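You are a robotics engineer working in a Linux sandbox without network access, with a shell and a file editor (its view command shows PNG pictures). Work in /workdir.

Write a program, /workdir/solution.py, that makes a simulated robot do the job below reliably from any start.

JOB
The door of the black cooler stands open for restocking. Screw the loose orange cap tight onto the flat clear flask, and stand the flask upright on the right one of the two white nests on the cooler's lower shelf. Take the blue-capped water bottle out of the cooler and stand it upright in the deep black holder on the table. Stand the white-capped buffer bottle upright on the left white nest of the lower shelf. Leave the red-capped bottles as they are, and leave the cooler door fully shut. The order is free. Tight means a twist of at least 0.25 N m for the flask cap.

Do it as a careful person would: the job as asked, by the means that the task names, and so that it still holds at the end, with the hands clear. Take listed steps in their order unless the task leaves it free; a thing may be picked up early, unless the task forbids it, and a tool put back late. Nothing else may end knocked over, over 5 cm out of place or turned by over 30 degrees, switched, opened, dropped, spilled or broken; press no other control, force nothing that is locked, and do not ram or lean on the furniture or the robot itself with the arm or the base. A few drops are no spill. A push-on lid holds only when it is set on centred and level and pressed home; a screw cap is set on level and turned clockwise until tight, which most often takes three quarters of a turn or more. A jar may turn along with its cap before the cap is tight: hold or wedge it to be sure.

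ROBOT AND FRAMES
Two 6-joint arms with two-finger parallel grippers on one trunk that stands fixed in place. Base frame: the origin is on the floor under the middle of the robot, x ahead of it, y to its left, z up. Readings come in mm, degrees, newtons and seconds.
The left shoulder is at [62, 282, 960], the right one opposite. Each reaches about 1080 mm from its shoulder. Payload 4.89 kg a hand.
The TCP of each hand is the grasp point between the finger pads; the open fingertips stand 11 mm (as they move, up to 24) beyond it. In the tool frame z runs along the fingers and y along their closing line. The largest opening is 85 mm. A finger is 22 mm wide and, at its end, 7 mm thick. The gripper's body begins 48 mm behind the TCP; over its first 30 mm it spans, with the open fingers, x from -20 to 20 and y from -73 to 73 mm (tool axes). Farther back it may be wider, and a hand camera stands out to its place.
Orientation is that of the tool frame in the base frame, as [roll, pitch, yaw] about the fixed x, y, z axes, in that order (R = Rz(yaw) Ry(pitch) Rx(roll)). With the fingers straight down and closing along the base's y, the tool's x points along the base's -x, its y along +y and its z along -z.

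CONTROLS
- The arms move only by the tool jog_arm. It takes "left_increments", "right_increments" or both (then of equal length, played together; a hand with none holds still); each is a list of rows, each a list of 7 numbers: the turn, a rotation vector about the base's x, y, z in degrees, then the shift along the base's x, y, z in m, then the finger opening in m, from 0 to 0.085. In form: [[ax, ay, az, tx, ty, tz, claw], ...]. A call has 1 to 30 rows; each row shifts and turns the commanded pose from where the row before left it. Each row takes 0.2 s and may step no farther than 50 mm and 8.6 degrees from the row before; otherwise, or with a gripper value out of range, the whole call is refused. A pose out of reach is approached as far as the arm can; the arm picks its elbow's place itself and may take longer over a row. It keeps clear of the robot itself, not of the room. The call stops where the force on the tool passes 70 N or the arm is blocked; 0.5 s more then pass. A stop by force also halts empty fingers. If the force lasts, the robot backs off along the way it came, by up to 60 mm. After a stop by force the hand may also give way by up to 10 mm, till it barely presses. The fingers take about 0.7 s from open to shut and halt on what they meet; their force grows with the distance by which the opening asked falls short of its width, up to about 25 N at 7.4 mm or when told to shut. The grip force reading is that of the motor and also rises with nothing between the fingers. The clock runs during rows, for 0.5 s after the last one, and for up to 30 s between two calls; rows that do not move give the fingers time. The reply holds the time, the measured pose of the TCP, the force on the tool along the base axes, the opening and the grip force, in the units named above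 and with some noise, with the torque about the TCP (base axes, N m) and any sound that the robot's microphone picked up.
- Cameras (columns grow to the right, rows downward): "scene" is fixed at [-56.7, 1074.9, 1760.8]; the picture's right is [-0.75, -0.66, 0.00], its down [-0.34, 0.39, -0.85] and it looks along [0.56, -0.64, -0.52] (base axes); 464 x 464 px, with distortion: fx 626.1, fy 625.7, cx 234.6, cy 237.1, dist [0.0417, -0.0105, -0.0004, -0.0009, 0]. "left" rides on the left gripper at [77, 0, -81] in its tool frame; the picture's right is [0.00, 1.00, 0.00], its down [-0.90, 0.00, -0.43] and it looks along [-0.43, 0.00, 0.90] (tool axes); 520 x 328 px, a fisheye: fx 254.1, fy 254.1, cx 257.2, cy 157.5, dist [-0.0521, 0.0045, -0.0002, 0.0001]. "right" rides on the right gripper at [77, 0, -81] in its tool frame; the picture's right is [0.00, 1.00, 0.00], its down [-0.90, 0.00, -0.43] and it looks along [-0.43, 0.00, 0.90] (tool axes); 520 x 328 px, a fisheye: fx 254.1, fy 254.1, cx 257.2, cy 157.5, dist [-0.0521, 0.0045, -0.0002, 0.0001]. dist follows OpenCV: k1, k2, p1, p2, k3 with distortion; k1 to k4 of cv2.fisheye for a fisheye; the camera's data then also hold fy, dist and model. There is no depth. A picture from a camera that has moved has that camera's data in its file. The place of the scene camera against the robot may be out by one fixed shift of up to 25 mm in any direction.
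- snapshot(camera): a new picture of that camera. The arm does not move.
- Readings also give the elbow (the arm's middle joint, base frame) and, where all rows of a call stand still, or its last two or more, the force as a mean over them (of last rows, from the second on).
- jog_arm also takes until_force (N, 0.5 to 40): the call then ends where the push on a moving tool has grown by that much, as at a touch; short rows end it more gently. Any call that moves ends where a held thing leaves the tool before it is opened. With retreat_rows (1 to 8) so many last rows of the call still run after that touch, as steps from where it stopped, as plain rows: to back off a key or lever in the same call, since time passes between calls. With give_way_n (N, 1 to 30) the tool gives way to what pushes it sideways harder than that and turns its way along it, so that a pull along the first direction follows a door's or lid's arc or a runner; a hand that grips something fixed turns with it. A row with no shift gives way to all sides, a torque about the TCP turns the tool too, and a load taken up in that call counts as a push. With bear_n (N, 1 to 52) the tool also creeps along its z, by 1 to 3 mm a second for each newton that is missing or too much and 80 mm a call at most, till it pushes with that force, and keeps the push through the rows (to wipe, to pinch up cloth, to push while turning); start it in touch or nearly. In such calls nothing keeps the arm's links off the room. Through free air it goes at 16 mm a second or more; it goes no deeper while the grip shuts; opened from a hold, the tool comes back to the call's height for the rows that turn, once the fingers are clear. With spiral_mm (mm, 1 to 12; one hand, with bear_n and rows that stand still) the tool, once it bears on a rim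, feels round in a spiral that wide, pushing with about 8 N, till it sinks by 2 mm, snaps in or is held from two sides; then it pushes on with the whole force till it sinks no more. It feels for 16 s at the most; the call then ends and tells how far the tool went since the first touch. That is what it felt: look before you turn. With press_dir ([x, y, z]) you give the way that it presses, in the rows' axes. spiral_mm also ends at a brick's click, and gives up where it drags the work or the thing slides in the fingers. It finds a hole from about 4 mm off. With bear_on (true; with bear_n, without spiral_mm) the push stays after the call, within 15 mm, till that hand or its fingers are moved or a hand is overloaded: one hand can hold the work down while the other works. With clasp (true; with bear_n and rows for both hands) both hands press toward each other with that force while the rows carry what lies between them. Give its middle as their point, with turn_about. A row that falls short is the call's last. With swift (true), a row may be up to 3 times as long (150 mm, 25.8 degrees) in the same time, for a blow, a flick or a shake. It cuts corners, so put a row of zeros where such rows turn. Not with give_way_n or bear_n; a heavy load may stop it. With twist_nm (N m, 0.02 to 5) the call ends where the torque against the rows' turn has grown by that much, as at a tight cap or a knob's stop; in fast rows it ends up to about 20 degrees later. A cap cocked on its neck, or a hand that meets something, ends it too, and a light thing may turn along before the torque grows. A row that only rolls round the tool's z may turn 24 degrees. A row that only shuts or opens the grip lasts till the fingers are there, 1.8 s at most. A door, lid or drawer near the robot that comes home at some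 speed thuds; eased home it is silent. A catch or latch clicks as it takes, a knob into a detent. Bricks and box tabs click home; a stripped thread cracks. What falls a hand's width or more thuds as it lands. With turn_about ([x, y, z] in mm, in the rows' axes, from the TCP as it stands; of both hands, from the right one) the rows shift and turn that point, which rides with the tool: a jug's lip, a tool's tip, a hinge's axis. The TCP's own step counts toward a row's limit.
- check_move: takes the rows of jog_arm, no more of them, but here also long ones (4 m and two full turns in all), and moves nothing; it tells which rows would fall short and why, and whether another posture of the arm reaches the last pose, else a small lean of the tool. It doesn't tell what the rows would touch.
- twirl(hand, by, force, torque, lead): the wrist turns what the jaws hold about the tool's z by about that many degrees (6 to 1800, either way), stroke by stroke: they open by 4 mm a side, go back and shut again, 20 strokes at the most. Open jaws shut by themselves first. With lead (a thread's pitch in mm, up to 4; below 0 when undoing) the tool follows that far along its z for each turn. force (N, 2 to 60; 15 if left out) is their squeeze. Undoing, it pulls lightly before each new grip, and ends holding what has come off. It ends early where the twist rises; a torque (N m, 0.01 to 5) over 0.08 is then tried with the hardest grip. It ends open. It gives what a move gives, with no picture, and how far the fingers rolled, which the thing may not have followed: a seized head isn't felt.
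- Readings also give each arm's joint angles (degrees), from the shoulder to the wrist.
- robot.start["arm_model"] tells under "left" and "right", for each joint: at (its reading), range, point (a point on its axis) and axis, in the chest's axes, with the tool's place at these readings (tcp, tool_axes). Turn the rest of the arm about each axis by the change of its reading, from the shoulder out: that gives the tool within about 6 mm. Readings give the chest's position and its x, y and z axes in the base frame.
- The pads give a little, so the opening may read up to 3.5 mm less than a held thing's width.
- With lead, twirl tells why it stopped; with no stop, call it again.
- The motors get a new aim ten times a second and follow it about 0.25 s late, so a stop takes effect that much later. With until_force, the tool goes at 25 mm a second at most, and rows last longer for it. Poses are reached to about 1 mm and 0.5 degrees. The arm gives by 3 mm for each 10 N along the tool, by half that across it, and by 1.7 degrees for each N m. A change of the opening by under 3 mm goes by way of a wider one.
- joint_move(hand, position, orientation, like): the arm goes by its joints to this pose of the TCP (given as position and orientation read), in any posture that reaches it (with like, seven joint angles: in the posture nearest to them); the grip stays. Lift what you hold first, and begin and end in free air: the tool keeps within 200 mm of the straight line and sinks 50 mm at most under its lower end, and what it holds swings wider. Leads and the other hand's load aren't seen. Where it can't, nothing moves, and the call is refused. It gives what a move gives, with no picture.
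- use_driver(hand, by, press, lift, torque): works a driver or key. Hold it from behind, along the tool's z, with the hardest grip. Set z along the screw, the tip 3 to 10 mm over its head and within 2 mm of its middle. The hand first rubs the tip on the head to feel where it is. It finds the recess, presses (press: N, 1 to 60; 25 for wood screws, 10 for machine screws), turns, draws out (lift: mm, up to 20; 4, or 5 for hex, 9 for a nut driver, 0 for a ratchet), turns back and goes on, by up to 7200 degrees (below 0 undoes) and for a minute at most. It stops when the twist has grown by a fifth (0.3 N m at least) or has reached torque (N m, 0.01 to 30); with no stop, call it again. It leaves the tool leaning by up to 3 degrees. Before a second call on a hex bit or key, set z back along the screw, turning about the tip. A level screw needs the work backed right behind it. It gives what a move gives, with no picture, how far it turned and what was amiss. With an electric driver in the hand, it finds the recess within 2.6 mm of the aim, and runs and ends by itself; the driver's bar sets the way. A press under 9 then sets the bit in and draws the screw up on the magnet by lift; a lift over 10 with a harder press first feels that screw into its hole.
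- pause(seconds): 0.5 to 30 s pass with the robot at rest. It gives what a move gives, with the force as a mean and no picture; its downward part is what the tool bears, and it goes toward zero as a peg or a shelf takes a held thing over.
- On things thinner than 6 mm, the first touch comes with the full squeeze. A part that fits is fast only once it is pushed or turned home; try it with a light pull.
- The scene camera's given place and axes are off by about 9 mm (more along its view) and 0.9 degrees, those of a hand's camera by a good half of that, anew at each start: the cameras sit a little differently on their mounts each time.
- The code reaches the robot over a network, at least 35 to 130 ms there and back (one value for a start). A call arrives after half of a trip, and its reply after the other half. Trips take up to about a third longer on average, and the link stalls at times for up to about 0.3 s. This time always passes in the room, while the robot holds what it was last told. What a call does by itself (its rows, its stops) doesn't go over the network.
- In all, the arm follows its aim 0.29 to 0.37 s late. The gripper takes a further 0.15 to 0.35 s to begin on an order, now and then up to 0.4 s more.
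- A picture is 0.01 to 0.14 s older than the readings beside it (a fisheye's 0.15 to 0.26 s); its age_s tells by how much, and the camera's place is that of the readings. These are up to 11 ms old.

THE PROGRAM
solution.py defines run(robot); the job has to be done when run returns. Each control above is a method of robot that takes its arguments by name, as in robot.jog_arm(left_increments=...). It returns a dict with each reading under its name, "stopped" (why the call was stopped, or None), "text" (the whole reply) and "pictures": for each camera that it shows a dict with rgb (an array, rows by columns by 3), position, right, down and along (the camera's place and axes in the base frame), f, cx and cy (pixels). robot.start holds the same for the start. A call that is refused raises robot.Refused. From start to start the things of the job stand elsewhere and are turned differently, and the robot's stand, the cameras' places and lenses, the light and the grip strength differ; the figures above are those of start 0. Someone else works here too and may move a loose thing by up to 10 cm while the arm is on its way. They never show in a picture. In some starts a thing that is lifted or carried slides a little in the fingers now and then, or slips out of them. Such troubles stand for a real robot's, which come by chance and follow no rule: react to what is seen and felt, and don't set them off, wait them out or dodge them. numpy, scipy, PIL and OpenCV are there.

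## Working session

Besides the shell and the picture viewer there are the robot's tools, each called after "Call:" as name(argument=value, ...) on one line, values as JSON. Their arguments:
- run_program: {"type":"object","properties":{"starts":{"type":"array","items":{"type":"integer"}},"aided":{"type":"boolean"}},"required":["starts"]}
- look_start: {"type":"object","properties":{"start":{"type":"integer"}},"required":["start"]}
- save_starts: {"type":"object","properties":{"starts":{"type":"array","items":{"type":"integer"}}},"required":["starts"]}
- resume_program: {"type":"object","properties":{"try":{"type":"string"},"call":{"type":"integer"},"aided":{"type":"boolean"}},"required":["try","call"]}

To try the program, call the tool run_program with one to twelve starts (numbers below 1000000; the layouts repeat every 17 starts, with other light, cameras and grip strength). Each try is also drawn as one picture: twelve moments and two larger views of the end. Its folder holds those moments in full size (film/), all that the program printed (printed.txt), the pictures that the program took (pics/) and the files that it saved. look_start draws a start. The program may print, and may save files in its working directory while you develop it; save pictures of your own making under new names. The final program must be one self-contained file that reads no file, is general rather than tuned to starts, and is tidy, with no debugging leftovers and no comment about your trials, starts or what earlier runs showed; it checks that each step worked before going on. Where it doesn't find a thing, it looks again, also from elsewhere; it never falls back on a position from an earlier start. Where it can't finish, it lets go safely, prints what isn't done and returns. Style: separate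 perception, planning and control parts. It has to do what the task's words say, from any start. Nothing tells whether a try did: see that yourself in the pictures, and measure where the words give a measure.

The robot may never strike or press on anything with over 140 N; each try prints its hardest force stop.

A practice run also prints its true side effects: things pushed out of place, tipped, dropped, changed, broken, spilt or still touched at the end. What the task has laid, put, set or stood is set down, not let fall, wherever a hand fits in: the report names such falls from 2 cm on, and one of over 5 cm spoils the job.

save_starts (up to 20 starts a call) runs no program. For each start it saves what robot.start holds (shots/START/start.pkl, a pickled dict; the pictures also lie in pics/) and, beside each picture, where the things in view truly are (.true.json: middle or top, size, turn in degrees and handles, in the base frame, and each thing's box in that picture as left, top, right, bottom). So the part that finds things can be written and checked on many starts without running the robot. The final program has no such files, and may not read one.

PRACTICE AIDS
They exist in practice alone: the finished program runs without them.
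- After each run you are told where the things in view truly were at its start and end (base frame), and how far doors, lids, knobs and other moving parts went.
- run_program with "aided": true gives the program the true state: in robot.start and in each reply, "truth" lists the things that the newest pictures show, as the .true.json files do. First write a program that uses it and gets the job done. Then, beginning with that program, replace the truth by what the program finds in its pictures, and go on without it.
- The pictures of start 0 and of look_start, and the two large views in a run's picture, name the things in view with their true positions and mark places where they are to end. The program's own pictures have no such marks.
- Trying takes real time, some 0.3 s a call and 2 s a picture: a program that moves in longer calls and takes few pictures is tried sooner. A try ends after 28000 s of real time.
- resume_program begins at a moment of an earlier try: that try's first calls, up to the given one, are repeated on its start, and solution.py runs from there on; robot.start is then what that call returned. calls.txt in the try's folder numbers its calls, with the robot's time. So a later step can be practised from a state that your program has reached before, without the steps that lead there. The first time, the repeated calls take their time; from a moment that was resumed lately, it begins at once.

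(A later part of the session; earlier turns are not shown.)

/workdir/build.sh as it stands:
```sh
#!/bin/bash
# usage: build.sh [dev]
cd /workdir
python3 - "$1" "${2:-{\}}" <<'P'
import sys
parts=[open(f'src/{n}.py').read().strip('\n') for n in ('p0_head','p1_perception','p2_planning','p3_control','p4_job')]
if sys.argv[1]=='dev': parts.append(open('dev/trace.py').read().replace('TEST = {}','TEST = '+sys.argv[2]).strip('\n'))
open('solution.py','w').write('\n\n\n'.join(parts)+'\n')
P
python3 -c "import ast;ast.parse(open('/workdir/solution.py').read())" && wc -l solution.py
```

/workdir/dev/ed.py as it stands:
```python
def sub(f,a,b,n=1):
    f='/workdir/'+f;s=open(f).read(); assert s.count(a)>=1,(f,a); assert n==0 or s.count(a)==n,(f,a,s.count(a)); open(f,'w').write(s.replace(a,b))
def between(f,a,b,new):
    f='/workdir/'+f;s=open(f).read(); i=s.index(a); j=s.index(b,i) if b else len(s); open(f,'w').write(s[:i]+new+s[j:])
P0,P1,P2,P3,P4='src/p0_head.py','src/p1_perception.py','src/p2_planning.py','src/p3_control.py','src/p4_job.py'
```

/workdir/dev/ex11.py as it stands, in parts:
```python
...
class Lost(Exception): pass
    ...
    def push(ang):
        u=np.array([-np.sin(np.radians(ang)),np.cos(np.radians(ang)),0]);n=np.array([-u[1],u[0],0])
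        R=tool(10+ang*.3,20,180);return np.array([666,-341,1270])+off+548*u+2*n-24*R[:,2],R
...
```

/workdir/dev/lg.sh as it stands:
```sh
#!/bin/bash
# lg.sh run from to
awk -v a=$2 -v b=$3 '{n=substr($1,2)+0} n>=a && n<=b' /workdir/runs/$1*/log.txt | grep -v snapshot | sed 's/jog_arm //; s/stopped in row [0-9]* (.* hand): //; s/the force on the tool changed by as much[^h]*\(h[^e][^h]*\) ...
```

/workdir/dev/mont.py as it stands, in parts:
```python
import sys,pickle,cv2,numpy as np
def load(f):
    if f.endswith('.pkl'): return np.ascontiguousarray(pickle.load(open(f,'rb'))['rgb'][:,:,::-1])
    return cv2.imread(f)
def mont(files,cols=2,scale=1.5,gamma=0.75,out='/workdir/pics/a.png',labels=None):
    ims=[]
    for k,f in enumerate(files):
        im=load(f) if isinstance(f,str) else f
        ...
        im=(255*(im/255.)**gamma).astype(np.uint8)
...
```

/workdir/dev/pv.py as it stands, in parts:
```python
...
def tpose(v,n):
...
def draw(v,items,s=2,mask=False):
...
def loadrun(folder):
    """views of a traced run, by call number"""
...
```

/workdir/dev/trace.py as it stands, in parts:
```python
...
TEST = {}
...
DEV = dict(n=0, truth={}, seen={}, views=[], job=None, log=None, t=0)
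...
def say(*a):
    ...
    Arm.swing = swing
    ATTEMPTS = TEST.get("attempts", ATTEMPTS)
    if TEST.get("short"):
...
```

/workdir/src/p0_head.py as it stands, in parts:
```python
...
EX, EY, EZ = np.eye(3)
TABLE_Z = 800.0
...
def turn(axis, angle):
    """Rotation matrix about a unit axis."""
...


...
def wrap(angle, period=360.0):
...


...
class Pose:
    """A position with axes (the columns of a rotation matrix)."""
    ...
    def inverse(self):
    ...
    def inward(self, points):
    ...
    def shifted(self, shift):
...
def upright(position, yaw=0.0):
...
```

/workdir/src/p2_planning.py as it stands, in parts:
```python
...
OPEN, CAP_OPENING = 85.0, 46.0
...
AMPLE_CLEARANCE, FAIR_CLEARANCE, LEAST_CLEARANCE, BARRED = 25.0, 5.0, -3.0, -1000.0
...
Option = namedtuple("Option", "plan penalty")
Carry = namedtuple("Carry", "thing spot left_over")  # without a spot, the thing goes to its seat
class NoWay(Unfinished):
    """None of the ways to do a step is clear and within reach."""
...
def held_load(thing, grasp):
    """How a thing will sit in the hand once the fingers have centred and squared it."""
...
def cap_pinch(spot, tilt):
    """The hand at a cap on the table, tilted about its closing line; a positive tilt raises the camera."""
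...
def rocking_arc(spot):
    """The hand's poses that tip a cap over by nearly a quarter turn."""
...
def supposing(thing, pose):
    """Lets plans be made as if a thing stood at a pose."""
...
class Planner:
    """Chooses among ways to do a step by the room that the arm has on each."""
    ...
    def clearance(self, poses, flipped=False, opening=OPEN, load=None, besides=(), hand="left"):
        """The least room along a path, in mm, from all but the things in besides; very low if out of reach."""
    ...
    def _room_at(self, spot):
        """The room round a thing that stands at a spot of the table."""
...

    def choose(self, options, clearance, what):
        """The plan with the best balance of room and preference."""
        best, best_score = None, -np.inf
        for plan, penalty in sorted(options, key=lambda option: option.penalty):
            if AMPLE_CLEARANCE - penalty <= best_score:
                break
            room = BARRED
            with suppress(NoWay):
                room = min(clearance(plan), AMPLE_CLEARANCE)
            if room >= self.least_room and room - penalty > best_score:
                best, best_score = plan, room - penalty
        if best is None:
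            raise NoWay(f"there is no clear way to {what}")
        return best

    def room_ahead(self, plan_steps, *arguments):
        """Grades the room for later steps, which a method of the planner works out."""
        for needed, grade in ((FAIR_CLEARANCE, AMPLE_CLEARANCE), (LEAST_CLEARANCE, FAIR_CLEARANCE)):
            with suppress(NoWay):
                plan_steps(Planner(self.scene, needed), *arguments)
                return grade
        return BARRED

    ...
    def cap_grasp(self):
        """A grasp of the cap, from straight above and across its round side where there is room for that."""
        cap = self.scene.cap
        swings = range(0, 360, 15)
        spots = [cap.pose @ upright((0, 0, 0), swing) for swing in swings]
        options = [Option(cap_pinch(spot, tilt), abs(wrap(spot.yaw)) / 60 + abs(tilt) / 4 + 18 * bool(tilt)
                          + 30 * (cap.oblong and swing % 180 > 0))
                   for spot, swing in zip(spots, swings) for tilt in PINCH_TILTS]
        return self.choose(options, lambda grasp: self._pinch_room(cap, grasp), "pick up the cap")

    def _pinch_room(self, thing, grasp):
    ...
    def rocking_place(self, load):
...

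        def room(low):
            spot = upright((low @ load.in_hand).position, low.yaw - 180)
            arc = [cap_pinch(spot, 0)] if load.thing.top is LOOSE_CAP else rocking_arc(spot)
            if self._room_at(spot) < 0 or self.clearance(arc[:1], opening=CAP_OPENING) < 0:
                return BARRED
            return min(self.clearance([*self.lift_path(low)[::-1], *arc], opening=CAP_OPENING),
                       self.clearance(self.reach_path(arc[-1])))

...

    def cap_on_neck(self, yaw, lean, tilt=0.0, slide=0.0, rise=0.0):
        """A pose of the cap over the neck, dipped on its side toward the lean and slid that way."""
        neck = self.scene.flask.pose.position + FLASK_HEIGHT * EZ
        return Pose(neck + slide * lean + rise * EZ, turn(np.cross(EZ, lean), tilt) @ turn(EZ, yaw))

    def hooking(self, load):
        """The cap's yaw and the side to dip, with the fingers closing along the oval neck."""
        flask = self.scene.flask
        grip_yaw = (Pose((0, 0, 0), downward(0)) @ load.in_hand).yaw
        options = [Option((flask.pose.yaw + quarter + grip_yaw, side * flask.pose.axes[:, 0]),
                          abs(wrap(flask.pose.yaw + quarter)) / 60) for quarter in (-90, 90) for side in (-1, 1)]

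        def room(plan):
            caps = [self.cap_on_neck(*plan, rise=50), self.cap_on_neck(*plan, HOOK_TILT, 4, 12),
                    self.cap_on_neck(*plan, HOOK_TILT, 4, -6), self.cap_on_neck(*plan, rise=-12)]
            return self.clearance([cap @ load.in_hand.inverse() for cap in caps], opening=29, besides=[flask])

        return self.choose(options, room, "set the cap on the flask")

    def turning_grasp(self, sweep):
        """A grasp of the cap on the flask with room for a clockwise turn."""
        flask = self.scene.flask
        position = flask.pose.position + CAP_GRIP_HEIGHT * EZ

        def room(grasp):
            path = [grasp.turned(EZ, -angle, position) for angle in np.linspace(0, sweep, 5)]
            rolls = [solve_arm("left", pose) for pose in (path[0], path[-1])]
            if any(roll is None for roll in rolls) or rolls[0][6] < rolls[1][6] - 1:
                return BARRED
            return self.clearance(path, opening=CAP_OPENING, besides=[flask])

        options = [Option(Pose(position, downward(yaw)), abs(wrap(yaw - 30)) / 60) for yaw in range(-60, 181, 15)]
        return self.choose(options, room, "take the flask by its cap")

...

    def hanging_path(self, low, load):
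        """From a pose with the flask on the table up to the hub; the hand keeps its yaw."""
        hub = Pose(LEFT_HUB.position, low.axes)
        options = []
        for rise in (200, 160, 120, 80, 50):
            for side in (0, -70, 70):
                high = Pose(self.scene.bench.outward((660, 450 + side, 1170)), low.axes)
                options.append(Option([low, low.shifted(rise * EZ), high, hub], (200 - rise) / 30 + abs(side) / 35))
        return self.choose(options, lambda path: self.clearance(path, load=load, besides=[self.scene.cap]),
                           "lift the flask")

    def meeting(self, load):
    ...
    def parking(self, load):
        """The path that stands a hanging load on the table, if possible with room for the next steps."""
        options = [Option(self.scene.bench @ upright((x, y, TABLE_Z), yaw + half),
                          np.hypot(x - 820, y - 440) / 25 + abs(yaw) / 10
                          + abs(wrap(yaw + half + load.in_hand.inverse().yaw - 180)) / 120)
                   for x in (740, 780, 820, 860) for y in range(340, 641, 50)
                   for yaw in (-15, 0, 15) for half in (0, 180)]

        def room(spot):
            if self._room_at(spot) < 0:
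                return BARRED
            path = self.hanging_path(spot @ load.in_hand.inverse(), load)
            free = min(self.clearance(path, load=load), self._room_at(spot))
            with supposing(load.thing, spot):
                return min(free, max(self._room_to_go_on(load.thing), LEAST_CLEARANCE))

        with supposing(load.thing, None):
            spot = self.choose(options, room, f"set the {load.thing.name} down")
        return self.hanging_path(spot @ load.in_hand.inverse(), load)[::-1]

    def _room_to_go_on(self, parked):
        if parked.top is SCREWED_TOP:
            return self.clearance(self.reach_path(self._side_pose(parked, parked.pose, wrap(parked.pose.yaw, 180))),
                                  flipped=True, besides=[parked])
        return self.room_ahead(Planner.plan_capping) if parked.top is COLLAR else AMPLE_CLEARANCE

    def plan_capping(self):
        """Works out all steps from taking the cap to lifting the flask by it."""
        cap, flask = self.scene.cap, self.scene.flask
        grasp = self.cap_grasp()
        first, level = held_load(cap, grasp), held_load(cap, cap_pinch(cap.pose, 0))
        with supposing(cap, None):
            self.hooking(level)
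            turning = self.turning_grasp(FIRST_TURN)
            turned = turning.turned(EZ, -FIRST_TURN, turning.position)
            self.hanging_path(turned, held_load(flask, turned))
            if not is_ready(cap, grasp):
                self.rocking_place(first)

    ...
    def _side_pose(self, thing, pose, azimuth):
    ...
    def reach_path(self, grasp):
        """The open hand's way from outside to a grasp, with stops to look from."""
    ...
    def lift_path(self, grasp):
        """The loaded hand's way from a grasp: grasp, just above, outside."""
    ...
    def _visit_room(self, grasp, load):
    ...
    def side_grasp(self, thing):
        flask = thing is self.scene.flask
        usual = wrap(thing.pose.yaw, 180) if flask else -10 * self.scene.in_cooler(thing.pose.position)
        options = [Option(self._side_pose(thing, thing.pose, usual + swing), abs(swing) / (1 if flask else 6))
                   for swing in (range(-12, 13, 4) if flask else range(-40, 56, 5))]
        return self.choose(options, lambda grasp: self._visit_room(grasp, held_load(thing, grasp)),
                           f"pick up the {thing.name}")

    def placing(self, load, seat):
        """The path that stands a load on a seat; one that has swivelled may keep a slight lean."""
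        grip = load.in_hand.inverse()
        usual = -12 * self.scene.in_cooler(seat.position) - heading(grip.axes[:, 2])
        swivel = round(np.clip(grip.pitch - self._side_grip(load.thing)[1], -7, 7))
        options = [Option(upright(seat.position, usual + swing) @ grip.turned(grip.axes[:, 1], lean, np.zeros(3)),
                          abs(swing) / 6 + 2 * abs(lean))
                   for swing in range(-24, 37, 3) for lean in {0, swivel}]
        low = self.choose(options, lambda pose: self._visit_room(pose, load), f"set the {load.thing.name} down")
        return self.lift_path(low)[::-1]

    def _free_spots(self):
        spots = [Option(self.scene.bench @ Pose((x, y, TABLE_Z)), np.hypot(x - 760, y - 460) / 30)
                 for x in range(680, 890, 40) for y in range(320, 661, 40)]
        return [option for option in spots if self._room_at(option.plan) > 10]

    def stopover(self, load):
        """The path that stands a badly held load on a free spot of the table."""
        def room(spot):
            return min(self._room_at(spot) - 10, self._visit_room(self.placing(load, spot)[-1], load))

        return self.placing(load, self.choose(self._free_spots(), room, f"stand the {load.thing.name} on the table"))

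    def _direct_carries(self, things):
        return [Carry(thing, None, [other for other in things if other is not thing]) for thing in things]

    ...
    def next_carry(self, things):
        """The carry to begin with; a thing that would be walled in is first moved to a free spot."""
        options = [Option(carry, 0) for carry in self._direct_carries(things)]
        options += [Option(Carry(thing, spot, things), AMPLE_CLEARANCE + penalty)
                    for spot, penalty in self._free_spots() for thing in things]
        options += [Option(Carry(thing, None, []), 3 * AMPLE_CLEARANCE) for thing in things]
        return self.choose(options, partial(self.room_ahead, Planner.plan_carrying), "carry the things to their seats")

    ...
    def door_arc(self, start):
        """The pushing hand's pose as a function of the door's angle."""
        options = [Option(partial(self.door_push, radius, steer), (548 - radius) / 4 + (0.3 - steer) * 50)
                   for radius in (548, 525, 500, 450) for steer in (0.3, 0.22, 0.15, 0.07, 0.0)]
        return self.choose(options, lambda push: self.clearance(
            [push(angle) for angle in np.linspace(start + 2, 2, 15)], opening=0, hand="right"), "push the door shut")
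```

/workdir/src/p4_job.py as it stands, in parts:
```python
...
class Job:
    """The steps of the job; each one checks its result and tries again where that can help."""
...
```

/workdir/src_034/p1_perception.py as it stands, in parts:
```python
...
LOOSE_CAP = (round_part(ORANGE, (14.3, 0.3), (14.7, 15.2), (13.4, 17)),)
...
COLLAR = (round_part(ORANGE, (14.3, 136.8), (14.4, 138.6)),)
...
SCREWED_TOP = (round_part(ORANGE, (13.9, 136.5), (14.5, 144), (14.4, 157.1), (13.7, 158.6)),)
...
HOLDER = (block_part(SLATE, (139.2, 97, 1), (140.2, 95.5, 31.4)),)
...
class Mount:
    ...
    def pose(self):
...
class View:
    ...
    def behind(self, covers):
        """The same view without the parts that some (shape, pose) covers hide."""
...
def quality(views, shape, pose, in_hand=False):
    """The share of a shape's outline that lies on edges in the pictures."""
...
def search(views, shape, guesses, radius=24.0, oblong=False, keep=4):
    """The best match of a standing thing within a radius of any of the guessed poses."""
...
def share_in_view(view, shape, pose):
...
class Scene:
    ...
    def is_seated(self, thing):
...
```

```bash
cd /workdir/dev; cat > e41.py <<'E'
from ed import *
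between(P2,"    def choose(self","    def room_ahead",'''    def choose(self, what, options, *checks):
        """The plan with the best balance of preference and room, which is the least that any check gives."""
        best, best_score = None, -np.inf
        for plan, penalty in sorted(options, key=lambda option: option.penalty):
            room, needed = AMPLE_CLEARANCE, max(self.least_room, best_score + penalty + 0.1)
            with suppress(NoWay):
                for check in checks:
                    if room >= needed:
                        room = min(room, check(plan))
                if room >= needed:
                    best, best_score = plan, room - penalty
        if best is None:
            raise NoWay(f"there is no clear way to {what}")
        return best

''')
sub(P2,'self.choose(options, lambda grasp: self._pinch_room(cap, grasp), "pick up the cap")','self.choose("pick up the cap", options, partial(self._pinch_room, cap))')
between(P2,"        def room(low):\n            spot = upright((low","    def cap_on_neck",'''        def spot(low):
            return upright((low @ load.in_hand).position, low.yaw - 180)

        def arc(low):
            return [cap_pinch(spot(low), 0)] if load.thing.top is LOOSE_CAP else rocking_arc(spot(low))

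        room = partial(self.clearance, opening=CAP_OPENING)
        low = self.choose("turn the cap over", options, lambda low: self._room_at(spot(low)) + 20,
                          lambda low: room(arc(low)[:1]), lambda low: room(self.reach_path(arc(low)[-1])),
                          lambda low: room([*self.lift_path(low)[::-1], *arc(low)]))
        return self.lift_path(low)[::-1]

''')
sub(P2,'self.choose(options, room, "set the cap on the flask")','self.choose("set the cap on the flask", options, room)')
sub(P2,'self.choose(options, room, "take the flask by its cap")','self.choose("take the flask by its cap", options, room)')
between(P2,"\n        def room(grasp):\n            self.hanging_path","    def hanging_path",'''        return self.choose("take the flask by its neck", options, partial(self._pinch_room, flask),
                           lambda grasp: self._hanging_room(grasp, held_load(flask, grasp)))

''')
sub(P2,'''        return self.choose(options, lambda path: self.clearance(path, load=load, besides=[self.scene.cap]),
                           "lift the flask")
''','''        return self.choose("lift the flask", options, partial(self.clearance, load=load))

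    def _hanging_room(self, low, load):
        return self.clearance(self.hanging_path(low, load), load=load)
''')
between(P2,'''
        def room(spot):
            if self._room_at(spot) < 0:''',"    def plan_capping",'''        with supposing(load.thing, None):
            spot = self.choose(f"set the {load.thing.name} down", options, self._room_at,
                               lambda spot: self.clearance([spot @ load.in_hand.inverse()], load=load),
                               lambda spot: max(self._room_to_go_on(load.thing, spot), LEAST_CLEARANCE),
                               lambda spot: self._hanging_room(spot @ load.in_hand.inverse(), load))
        return self.hanging_path(spot @ load.in_hand.inverse(), load)[::-1]

    def _room_to_go_on(self, thing, spot):
        if thing.top is SCREWED_TOP:
            return self.clearance(self.reach_path(self._side_pose(thing, spot, wrap(spot.yaw, 180))), flipped=True)
        with supposing(thing, spot):
            return self.room_ahead(Planner.plan_capping) if thing.top is COLLAR else AMPLE_CLEARANCE

''')
sub(P2,'''        return self.choose(options, lambda grasp: self._visit_room(grasp, held_load(thing, grasp)),
                           f"pick up the {thing.name}")''','''        return self.choose(f"pick up the {thing.name}", options,
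                           lambda grasp: self._visit_room(grasp, held_load(thing, grasp)))''')
sub(P2,'self.choose(options, lambda pose: self._visit_room(pose, load), f"set the {load.thing.name} down")','self.choose(f"set the {load.thing.name} down", options, lambda pose: self._visit_room(pose, load))')
between(P2,"    def _free_spots","    def _direct_carries",'''    def _free_spots(self):
        spots = [Option(self.scene.bench @ Pose((x, y, TABLE_Z)), np.hypot(x - 760, y - 460) / 30)
                 for x in range(680, 890, 40) for y in range(320, 661, 40)]
        return [option for option in spots if self._room_at(option.plan) > 10]

    def stopover(self, load):
        """The path that stands a badly held load on a free spot of the table."""
        spot = self.choose(f"stand the {load.thing.name} on the table", self._free_spots(), self._room_at,
                           lambda spot: self._visit_room(self.placing(load, spot)[-1], load))
        return self.placing(load, spot)

''')
sub(P2,'self.choose(options, partial(self.room_ahead, Planner.plan_carrying), "carry the things to their seats")','self.choose("carry the things to their seats", options, partial(self.room_ahead, Planner.plan_carrying))')
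sub(P2,'''        return self.choose(options, lambda push: self.clearance(
            [push(angle) for angle in np.linspace(start + 2, 2, 15)], opening=0, hand="right"), "push the door shut")''','''        return self.choose("push the door shut", options, lambda push: self.clearance(
            [push(angle) for angle in np.linspace(start + 2, 2, 15)], opening=0, hand="right"))''')
E
python3 e41.py; export OMP_NUM_THREADS=1; python3 pl.py | sed 's/| aside.*\/ [0-9 ]* \([0-9]*s\)/\1/; s/lk[0-9]*\[[^]]*\]//; s/ d0 so//g'| cut -c1-400
```

```text
0 [0. 0.] cap p90 y0 c23 | hook y-67 c45 | neck y30 c63 | hang c54 | q6 51 | park [820. 490.] y15 h-71 | fla a15 c19 r77 > a-12 c21 r40 | wat a-5 c27 r39  > a0 c40 r80 | buf a0 c42 r43 > a-6 c26 r50 4s
1 [0. 0.] cap p90 y-45 c15 | hook y2 c45 | neck y30 c92 | hang c41 | q6 -18 | park [820. 440.] y0 h25 | fla a4 c18 r77 > a-12 c21 r40 | wat a-5 c27 r39  > a0 c40 r64 | buf a0 c71 r71 > a-6 c26 r56 4s
2 [0. 0.] cap p90 y-60 c12 | hook y87 c45 | neck y30 c92 | hang c54 | q6 77 | park [860. 490.] y15 h-45 | fla a15 c27 r77 > a-12 c21 r40 | wat a-5 c27 r39  > a0 c40 r71 | buf a0 c34 r34 > a-6 c26 r41 4s
3 [ 0. 50.] cap p90 y15 c26 | hook y25 c45 | neck y30 c48 | hang c48 | q6 139 | park [780. 340.] y0 h2 | fla a0 c28 r56 > a-12 c26 r37 | wat a0 c28 r40  > a0 c40 r84 | buf a35 c17 r65 > a-9 c27 r20 4s
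4 [50. 50.] cap p90 y-90 c10 | hook y-87 c45 | neck y30 c56 | hang c47 | q6 71 | park [860. 440.] y0 h-66 | fla a0 c23 r77 > a-12 c27 r42 | wat a-10 c28 r41  > a0 c40 r54 | buf a20 c32 r88 > a-12 c26 r32 3s
5 [0. 0.] cap p90 y-30 c12 | hook y-4 c45 | neck y30 c92 | hang c54 | q6 -12 | park [860. 540.] y15 h46 | fla a15 c21 r77 > a-12 c21 r40 | wat a-5 c27 r39  > a0 c40 r88 | buf a25 c29 r55 > a-6 c26 r29 5s
6 [ 0. 50.] cap p90 y-45 c33 | hook y-62 c45 | neck y30 c84 | hang c50 | q6 46 | park [820. 490.] y15 h-76 | fla a15 c21 r77 > a-9 c13 r19 | wat a-10 c29 r18  > a0 c40 r75 | buf a0 c34 r35 > a-9 c27 r34 4s
7 [-50.  50.] cap p90 y-75 c7 | hook y-16 c45 | neck y30 c92 | hang c44 | q6 0 | park [860. 490.] y-0 h43 | fla a-0 c23 r71 > a-12 c23 r39 | wat a-5 c31 r39  > a0 c40 r86 | buf a45 c24 r83 > a-6 c30 r25 6s
8 [0. 0.] cap p90 y120 c21 | hook y-54 c44 | neck y30 c44 | hang c44 | q6 38 | park [820. 440.] y0 h81 | fla a0 c7 r77 > a-12 c21 r40 | wat a-5 c27 r39  > a0 c40 r88 | buf a10 c29 r86 > a-6 c26 r29 6s
9 [50.  0.] cap p90 y0 c23 | hook y0 c37 | neck y30 c37 | hang c37 | q6 -16 | park [820. 440.] y-15 h12 | fla a-15 c16 r47 > a-12 c24 r20 | wat a0 c27 r40  > a0 c40 r88 | buf a0 c39 r39 > a-6 c29 r56 4s
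10 [0. 0.] cap p90 y45 c25 | hook y49 c45 | neck y30 c74 | hang c47 | q6 115 | park [820. 490.] y0 h-22 | fla a0 c25 r77 > a-12 c21 r34 | wat a-5 c28 r39  > a0 c40 r77 | buf a20 c31 r49 > a-6 c26 r34 4s
11 [0. 0.] cap p90 y0 c32 | hook y81 c28 | neck y30 c49 | hang c49 | q6 83 | park [860. 340.] y0 h-54 | fla a0 c24 r38 > a-9 c13 r18 | wat a-10 c42 r17  > a0 c40 r86 | buf a20 c14 r84 > a-6 c26 r14 6s
12 [0. 0.] cap p90 y150 c7 | hook y-6 c45 | neck y30 c86 | hang c24 | q6 -10 | park [820. 440.] y0 h33 | fla a0 c15 r77 > a-12 c21 r40 | wat a-5 c27 r39  > a0 c40 r72 | buf a10 c28 r87 > a-6 c26 r28 5s
13 [0. 0.] cap p90 y-60 c11 | hook y23 c45 | neck y30 c92 | hang c54 | q6 141 | park [860. 340.] y0 h4 | fla a0 c23 r38 > a-12 c21 r30 | wat a-5 c27 r39  > a0 c32 r86 | buf a0 c26 r74 > a-6 c26 r56 4s
14 [0. 0.] cap p90 y0 c23 | hook y-19 c35 | neck y30 c35 | hang c35 | q6 3 | park [860. 490.] y-0 h46 | fla a-0 c21 r56 > a-12 c21 r33 | wat a-10 c33 r39  > a0 c40 r88 | buf a5 c35 r39 > a-6 c26 r48 4s
15 [0. 0.] cap p90 y0 c34 | hook y89 c39 | neck y30 c60 | hang c54 | q6 75 | park [820. 490.] y0 h-62 | fla a0 c19 r77 > a-12 c21 r34 | wat a0 c10 r39  > a0 c40 r87 | buf a15 c29 r54 > a-6 c26 r29 5s
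16 [0. 0.] cap p90 y0 c29 | hook y19 c24 | neck y30 c24 | hang c24 | q6 145 | park [860. 340.] y0 h8 | fla a4 c24 r25 > a-12 c21 r27 | wat a0 c17 r39  > a0 c40 r87 | buf a25 c16 r84 > a-6 c26 r24 6s
```

```bash
cd /workdir/dev; cat > e42.py <<'E'
from ed import *
sub(P2,'lambda low: self._room_at(spot(low)) + 20,','lambda low: self._room_at(spot(low)),')
sub(P2,'''        return self.choose("lift the flask", options, partial(self.clearance, load=load))

    def _hanging_room(self, low, load):
        return self.clearance(self.hanging_path(low, load), load=load)
''','''        return self.choose("lift the flask", options, partial(self.clearance, load=load, besides=[self.scene.cap]))

    def _hanging_room(self, low, load):
        return self.clearance(self.hanging_path(low, load), load=load, besides=[self.scene.cap])
''')
s=open('trace.py').read()
s=s.replace('''    ATTEMPTS = TEST.get(''','''    if TEST.get("force_move"):
        _should = Planner.flask_should_move
        def should(self):
            if DEV.get("forced"): return _should(self)
            DEV["forced"] = 1; return True
        Planner.flask_should_move = should
        _choose = Planner.choose
        def choose(self, what, options, *checks):
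            if what == "take the flask by its neck":
                want = DEV.setdefault("want", (random.choice(TEST["force_move"]), random.random() < 0.5))
                yaw = self.scene.flask.pose.axes[:, 0]
                options = [Option(o.plan, o.penalty + 3 * abs(90 - o.plan.pitch - want[0]) + 60 * (want[1] != (abs(o.plan.axes[:, 1] @ yaw) > .5)) - 20 * o.plan.axes[0, 2]) for o in options]
                g = _choose(self, what, options, *checks); say("NECK", want, "pitch %.0f" % g.pitch, "long" if abs(g.axes[:, 1] @ yaw) > .5 else "thin"); return g
            return _choose(self, what, options, *checks)
        Planner.choose = choose
    if TEST.get("force_reloc"):
        _next = Planner.next_carry
        def nxt(self, things):
            if DEV.get("reloc"): return _next(self, things)
            DEV["reloc"] = 1; thing = random.choice(things)
            c = self.choose("x", [Option(Carry(thing, s, things), p) for s, p in self._free_spots()], partial(self.room_ahead, Planner.plan_carrying))
            say("RELOC", thing.name, c.spot.position); return c
        Planner.next_carry = nxt
    if TEST.get("corrupt"):
        _travel = Job._travel
        def travel(self, pose):
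            who = traceback.extract_stack()[-2].name; sc = self.scene
            return _travel(self, pose)
        _take = Job._take
        def spoil(sc, things):
            thing = random.choice([t for t in things if t.pose is not None]); pl = Planner(sc)
            for _ in range(50):
                d = random.uniform(30, 100) * turn(EZ, random.uniform(0, 360))[:, 0]; new = thing.pose.shifted(d)
                x, y, z = sc.bench.inward(new.position)
                with supposing(thing, None):
                    ok = (750 < x < 900 and -150 < y < 60) if z > 900 else (640 < x < 900 and 310 < y < 680 and pl._room_at(new) > (-25 if thing is sc.cap else 30 if thing is sc.holder else -5))
                if ok: say("CORRUPT", thing.name, d); thing.pose = new; return
        def take(self, thing, *a, **k):
            sc = self.scene
            if random.random() < TEST["corrupt"]:
                spoil(sc, [thing] * 3 + [t for t in sc.things if t is sc.cap or (t is sc.holder and not sc.is_seated(sc.water)) or (t is not sc.holder and not sc.is_seated(t))])
            return _take(self, thing, *a, **k)
        Job._take = take
    ATTEMPTS = TEST.get(''')
s=s.replace('''        _travel = Job._travel
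        def travel(self, pose):
            who = traceback.extract_stack()[-2].name; sc = self.scene
            return _travel(self, pose)
''','')
open('trace.py','w').write(s)
E
python3 e42.py; cd ..; ./build.sh dev 'dict(force_move=(15,28,41),short=1)'
```

```text
1942 solution.py
```

Call:
run_program(starts=[4,9,0,8,12,16], aided=true)

```text
start 4: the program ran to its end; ended at 133 s after 53 calls; force stops 0; side effects: none; picture: runs/036_start4/film.png
truly, at the start (base frame, mm): culture flask middle [909.0, 485.0, 878.0], turned 3.0 degrees; lower right cooler nest top [850.0, -85.0, 1015.0], turned -90.0 degrees; sterile water bottle middle [850.0, 50.0, 1103.0], turned -90.0 degrees; deep plate holder seat top [740.0, 386.0, 806.0], turned -90.0 degrees; buffer bottle middle [826.0, 648.0, 888.0], turned -179.0 degrees; lower left cooler nest top [850.0, 50.0, 1015.0], turned -90.0 degrees; cooler door middle [458.0, -156.0, 1289.0], turned to 65.0 degrees (shut 0.0, open 120.0)
truly, at the end (base frame, mm): culture flask middle [910.0, 443.0, 878.0], turned -1.0 degrees; lower right cooler nest top [850.0, -85.0, 1015.0], turned -90.0 degrees; sterile water bottle middle [850.0, 50.0, 1103.0], turned -90.0 degrees; deep plate holder seat top [740.0, 386.0, 806.0], turned -90.0 degrees; buffer bottle middle [826.0, 648.0, 888.0], turned -179.0 degrees; cooler door middle [458.0, -156.0, 1289.0], turned to 65.0 degrees (shut 0.0, open 120.0); flask cap middle [910.0, 443.0, 954.0], turned 105.0 degrees; bottle cap middle [826.0, 648.0, 969.0], turned -179.0 degrees; deep plate holder middle [740.0, 386.0, 821.0], turned -90.0 degrees; bottle cap middle [850.0, 50.0, 1184.0], turned -90.0 degrees
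truly, parts that move: cooler door turns from 0 (shut) to 120 (open) degrees: 65 at the start, 65 to 65 on the way, 65 at the end
[14] NECK (15, True) pitch 75 long
[19] BADFIND black holder [10.9  1.   0.   0.7] 0.57
SHORT OK
calls 53 t 133.3 cpu 15

start 9: the program ran to its end; ended at 133 s after 52 calls; force stops 0; side effects: none; picture: runs/036_start9/film.png
truly, at the start (base frame, mm): culture flask middle [900.0, 346.0, 878.0], turned -90.0 degrees; lower right cooler nest top [850.0, -135.0, 1015.0], turned -90.0 degrees; sterile water bottle middle [866.0, -1.0, 1103.0], turned -23.0 degrees; deep plate holder seat top [740.0, 386.0, 806.0], turned -90.0 degrees; buffer bottle middle [769.0, 606.0, 888.0], turned 78.0 degrees; lower left cooler nest top [850.0, 0.0, 1015.0], turned -90.0 degrees; cooler door middle [458.0, -206.0, 1289.0], turned to 65.0 degrees (shut 0.0, open 120.0)
truly, at the end (base frame, mm): culture flask middle [913.0, 341.0, 878.0], turned -180.0 degrees; lower right cooler nest top [850.0, -135.0, 1015.0], turned -90.0 degrees; sterile water bottle middle [866.0, -1.0, 1103.0], turned -23.0 degrees; deep plate holder seat top [740.0, 386.0, 806.0], turned -90.0 degrees; buffer bottle middle [769.0, 606.0, 888.0], turned 78.0 degrees; lower left cooler nest top [850.0, 0.0, 1015.0], turned -90.0 degrees; cooler door middle [458.0, -206.0, 1289.0], turned to 65.0 degrees (shut 0.0, open 120.0); flask cap middle [913.0, 341.0, 954.0], turned 180.0 degrees; medium bottle middle [950.0, 145.0, 1089.0], turned -86.0 degrees; bottle cap middle [950.0, 145.0, 1170.0], turned -86.0 degrees; deep plate holder middle [740.0, 386.0, 821.0], turned -90.0 degrees; bottle cap middle [769.0, 606.0, 969.0], turned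 78.0 degrees; bottle cap middle [866.0, -1.0, 1184.0], turned -23.0 degrees; medium bottle middle [950.0, 145.0, 1409.0], turned -95.0 degrees
truly, parts that move: cooler door turns from 0 (shut) to 120 (open) degrees: 65 at the start, 65 to 65 on the way, 65 at the end
[14] NECK (41, True) pitch 49 long
SHORT OK
calls 52 t 132.9 cpu 16

start 0: the program ran to its end; ended at 114 s after 48 calls; force stops 0; side effects: none; picture: runs/036_start0/film.png
truly, at the start (base frame, mm): culture flask middle [867.0, 376.0, 878.0], turned 23.0 degrees; lower right cooler nest top [800.0, -135.0, 1015.0], turned -90.0 degrees; sterile water bottle middle [800.0, 0.0, 1103.0], turned -90.0 degrees; deep plate holder seat top [690.0, 372.0, 806.0], turned -90.0 degrees; buffer bottle middle [697.0, 603.0, 888.0], turned 81.0 degrees; lower left cooler nest top [800.0, 0.0, 1015.0], turned -90.0 degrees; cooler door middle [408.0, -206.0, 1289.0], turned to 65.0 degrees (shut 0.0, open 120.0)
truly, at the end (base frame, mm): culture flask middle [818.0, 404.0, 878.0], turned 1.0 degrees; lower right cooler nest top [800.0, -135.0, 1015.0], turned -90.0 degrees; sterile water bottle middle [800.0, 0.0, 1103.0], turned -90.0 degrees; deep plate holder seat top [690.0, 372.0, 806.0], turned -90.0 degrees; buffer bottle middle [697.0, 603.0, 888.0], turned 81.0 degrees; lower left cooler nest top [800.0, 0.0, 1015.0], turned -90.0 degrees; cooler door middle [408.0, -206.0, 1289.0], turned to 65.0 degrees (shut 0.0, open 120.0); flask cap middle [818.0, 404.0, 954.0], turned -116.0 degrees; bottle cap middle [697.0, 603.0, 969.0], turned 81.0 degrees; deep plate holder middle [690.0, 372.0, 821.0], turned -90.0 degrees; medium bottle middle [900.0, 145.0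, 1089.0], turned -86.0 degrees; bottle cap middle [900.0, 145.0, 1170.0], turned -86.0 degrees; bottle cap middle [800.0, 0.0, 1184.0], turned -90.0 degrees
truly, parts that move: cooler door turns from 0 (shut) to 120 (open) degrees: 65 at the start, 65 to 65 on the way, 65 at the end
[14] NECK (15, False) pitch 75 thin
[27] STOP _lower stopped in row 24 (left hand): the held thing left the tool; the commanded pose is now the measured one
[27] THUD _lower
[27] MOVED _lower flask [ 665.  450. 1089.] -> [818. 408. 879.] yaw 1.0 tilt 3 hand [ 830.  397. 1161.]
Mishap: the flask slipped in the fingers.
[28] MOVED clear_hand flask [818. 408. 879.] -> [818. 403. 878.] yaw 1.0 tilt 0 hand [ 830.  397. 1161.]
[40] SLID _lift orange cap [-1. -0. 19.] -> [-0.  0. 27.] tilt 0 -> 0 z 1003.0
[42]     in_hand orange cap change [ 0.  -0.   7.8] tilt 0.1 err [-0.2 -0.2 -1.9] true tilt 0 yaw err 85.8
SHORT OK
calls 48 t 114.3 cpu 15

start 8: the program ran to its end; ended at 140 s after 56 calls; force stops 0; side effects: none; picture: runs/036_start8/film.png
truly, at the start (base frame, mm): culture flask middle [819.0, 355.0, 878.0], turned 36.0 degrees; lower right cooler nest top [800.0, -135.0, 1015.0], turned -90.0 degrees; sterile water bottle middle [800.0, 0.0, 1103.0], turned -90.0 degrees; deep plate holder seat top [690.0, 386.0, 806.0], turned -90.0 degrees; buffer bottle middle [775.0, 564.0, 888.0], turned 17.0 degrees; lower left cooler nest top [800.0, 0.0, 1015.0], turned -90.0 degrees; cooler door middle [408.0, -206.0, 1289.0], turned to 65.0 degrees (shut 0.0, open 120.0)
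truly, at the end (base frame, mm): culture flask middle [862.0, 390.0, 878.0], turned 0.0 degrees; lower right cooler nest top [800.0, -135.0, 1015.0], turned -90.0 degrees; sterile water bottle middle [800.0, 0.0, 1103.0], turned -90.0 degrees; deep plate holder seat top [690.0, 386.0, 806.0], turned -90.0 degrees; buffer bottle middle [775.0, 564.0, 888.0], turned 17.0 degrees; lower left cooler nest top [800.0, 0.0, 1015.0], turned -90.0 degrees; cooler door middle [408.0, -206.0, 1289.0], turned to 65.0 degrees (shut 0.0, open 120.0); flask cap middle [862.0, 390.0, 954.0], turned -149.0 degrees; bottle cap middle [775.0, 564.0, 969.0], turned 17.0 degrees; medium bottle middle [900.0, 145.0, 1089.0], turned -86.0 degrees; deep plate holder middle [690.0, 386.0, 821.0], turned -90.0 degrees; bottle cap middle [900.0, 145.0, 1170.0], turned -86.0 degrees; bottle cap middle [800.0, 0.0, 1184.0], turned -90.0 degrees
truly, parts that move: cooler door turns from 0 (shut) to 120 (open) degrees: 65 at the start, 65 to 65 on the way, 65 at the end
[15] NECK (28, True) pitch 62 long
SHORT OK
calls 56 t 139.8 cpu 15

start 12: the program ran to its end; ended at 285 s after 110 calls; force stops 0; side effects: flask tipped; picture: runs/036_start12/film.png
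truly, at the start (base frame, mm): culture flask middle [879.0, 402.0, 878.0], turned -96.0 degrees; lower right cooler nest top [800.0, -135.0, 1015.0], turned -90.0 degrees; sterile water bottle middle [800.0, 0.0, 1103.0], turned -90.0 degrees; deep plate holder seat top [690.0, 359.0, 806.0], turned -90.0 degrees; buffer bottle middle [781.0, 560.0, 888.0], turned 92.0 degrees; lower left cooler nest top [800.0, 0.0, 1015.0], turned -90.0 degrees; cooler door middle [408.0, -206.0, 1289.0], turned to 65.0 degrees (shut 0.0, open 120.0)
truly, at the end (base frame, mm): culture flask middle [1005.0, 352.0, 840.0], turned 146.0 degrees; sterile water bottle middle [800.0, 0.0, 1103.0], turned -90.0 degrees; deep plate holder seat top [690.0, 359.0, 806.0], turned -90.0 degrees; buffer bottle middle [781.0, 560.0, 888.0], turned 92.0 degrees; lower left cooler nest top [800.0, 0.0, 1015.0], turned -90.0 degrees; cooler door middle [408.0, -206.0, 1289.0], turned to 65.0 degrees (shut 0.0, open 120.0); bottle cap middle [781.0, 560.0, 969.0], turned 92.0 degrees; flask cap middle [850.0, 500.0, 808.0], turned -90.0 degrees; deep plate holder middle [690.0, 359.0, 821.0], turned -90.0 degrees; medium bottle middle [900.0, 145.0, 1089.0], turned -86.0 degrees; bottle cap middle [900.0, 145.0, 1170.0], turned -86.0 degrees
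truly, parts that move: cooler door turns from 0 (shut) to 120 (open) degrees: 65 at the start, 65 to 65 on the way, 65 at the end
[14] NECK (15, False) pitch 75 thin
[24] in_hand None flask
[26] in_hand None flask
[28] in_hand None flask
[31] STOP _lower stopped in row 8 (left hand): the held thing left the tool; the commanded pose is now the measured one
[31] THUD _lower
[31] MOVED _lower flask [859. 391. 988.] -> [1005.  352.  840.] yaw 130.0 tilt 91 hand [ 854.  394. 1052.]
Mishap: the flask slipped in the fingers.
[35] BADFIND flask [-68.   19.6   2.   19.2] 0.63
[35] NECK (15, False) pitch 75 thin
[36] NECK (15, False) pitch 75 thin
Mishap: the flask was not found.
Mishap: the flask was not found.
Mishap: the flask was not found.
Mishap: the flask was not found.
Mishap: the flask was not found.
Mishap: the flask was not found.
Mishap: the flask was not found.
Mishap: the flask was not found.
Mishap: the flask was not found.
Stopped: the flask was not found. Not done: the cap screwed tight, the flask on the right nest, the water bottle in the holder, the buffer bottle on the left nest, the cooler door shut.
calls 110 t 284.7 cpu 46

start 16: the program ran to its end; ended at 215 s after 83 calls; force stops 0; side effects: none; picture: runs/036_start16/film.png
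truly, at the start (base frame, mm): culture flask middle [878.0, 332.0, 878.0], turned -71.0 degrees; lower right cooler nest top [800.0, -135.0, 1015.0], turned -90.0 degrees; sterile water bottle middle [824.0, -5.0, 1103.0], turned 35.0 degrees; deep plate holder seat top [662.0, 420.0, 806.0], turned -90.0 degrees; buffer bottle middle [788.0, 614.0, 888.0], turned 150.0 degrees; lower left cooler nest top [800.0, 0.0, 1015.0], turned -90.0 degrees; cooler door middle [408.0, -206.0, 1289.0], turned to 65.0 degrees (shut 0.0, open 120.0); bottle cap middle [788.0, 614.0, 969.0], turned 150.0 degrees
truly, at the end (base frame, mm): culture flask middle [813.0, 391.0, 878.0], turned 0.0 degrees; lower right cooler nest top [800.0, -135.0, 1015.0], turned -90.0 degrees; sterile water bottle middle [824.0, -5.0, 1103.0], turned 35.0 degrees; deep plate holder seat top [662.0, 420.0, 806.0], turned -90.0 degrees; buffer bottle middle [788.0, 614.0, 888.0], turned 150.0 degrees; lower left cooler nest top [800.0, 0.0, 1015.0], turned -90.0 degrees; cooler door middle [408.0, -206.0, 1289.0], turned to 65.0 degrees (shut 0.0, open 120.0); flask cap middle [813.0, 391.0, 954.0], turned 104.0 degrees; bottle cap middle [788.0, 614.0, 969.0], turned 150.0 degrees; deep plate holder middle [662.0, 420.0, 821.0], turned -90.0 degrees; bottle cap middle [824.0, -5.0, 1184.0], turned 35.0 degrees
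truly, parts that move: cooler door turns from 0 (shut) to 120 (open) degrees: 65 at the start, 65 to 65 on the way, 65 at the end
[15] NECK (41, False) pitch 49 thin
[50] in_hand None orange cap
[59] in_hand None orange cap
SHORT OK
calls 83 t 215.3 cpu 21
```

```bash
cd /workdir/dev; ./lg.sh 036_start4 14 26; python3 - <<'E'
from pv import *
V,sc=loadrun('036_start4');v=V[19];p=tpose(v,'deep plate holder seat')
w=v.behind([(v.load.thing.shape,v.hand@v.load.in_hand)]) if v.load else v
print(quality([w],HOLDER,p),search([w],HOLDER,[p],8.0,oblong=True).quality,share_in_view(w,HOLDER,p))
cv2.imwrite('/workdir/pics/a.png',draw(w,[(HOLDER,p)],2,True))
E
```

```text
[14 36s] _take l [814.7, 507.7, 1089.6] w 46.7 F [-0.3, 0.0, -0.1] T [-0.02, -0.01, -0.02] 
[14 36s] NECK (15, True) pitch 75 long
[15 43s] _travel l [908.1, 497.8, 1030.8] w 46.7 F [0.2, 0.5, -0.6] T [0.02, -0.01, -0.01] 
[16 44s] _travel l [908.2, 498.0, 1030.3] w 46.7 F [0.1, 0.1, -0.3] T [0.0, 0.0, -0.03] 
[17 44s]    find flask True q 0.96 guesses 1 err [ 0.2  0.8  0.  -0.2]
[17 44s]    find orange cap True q 0.98 guesses 1 err [0.3 0.6 0.  0. ]
[17 44s]    find black holder True q 0.64 guesses 1 err [1.2 0.6 0.  0.6]
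[18 46s] _take l [908.6, 498.1, 993.5] w 46.7 F [0.2, 0.2, -0.2] T [-0.02, 0.02, -0.02] 
[19 46s]    find flask True q 0.93 guesses 1 err [0.  0.8 0.  0. ]
[19 46s]    find orange cap True q 0.98 guesses 1 err [0.4 0.6 0.  0. ]
[19 46s]    find black holder True q 0.57 guesses 1 err [10.9  1.   0.   0.7]
[19 46s] BADFIND black holder [10.9  1.   0.   0.7] 0.57
[20 48s] _take {'until_force': 8} l [908.7, 490.5, 959.8] w 46.7 F [-0.1, 0.5, 0.2] T [0.03, 0.04, -0.02] 
[21 50s] _take l [908.8, 490.5, 959.6] w 23.6 F [0.5, -0.2, -0.1] T [-0.02, 0.04, 0.0] 
[22 57s] _move_flask l [500.1, 428.7, 1169.9] w 23.6 F [0.6, 0.1, 0.5] T [-0.02, -0.01, -0.04] 
[23 60s] _travel l [499.8, 429.8, 1170.8] w 23.6 F [0.3, -0.4, -0.4] T [-0.02, 0.03, 0.01] 
[24 60s]     in_hand flask change [0. 0. 0.] tilt 0.0 err [0.3 1.  0.2] true tilt 0 yaw err 0.5
[24 60s]    find orange cap True q 0.98 guesses 1 err None
[24 60s]    find black holder True q 0.76 guesses 1 err [ 0.4  2.3  0.  -0.2]
[25 70s] _lower {'until_force': 6} l [709.1, 499.8, 1170.4] w 23.6 F [0.4, -0.2, -1.0] T [0.01, 0.03, 0.01] 
[26 70s]     in_hand flask change [0. 0. 0.] tilt 0.1 err [ 0.4  0.  -0.2] true tilt 0 yaw err 1.0
[26 70s]    find orange cap True q 0.98 guesses 1 err [1.2 1.2 0.  0. ]
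0.5724777875508983 0.5691952788164858 0.975
```

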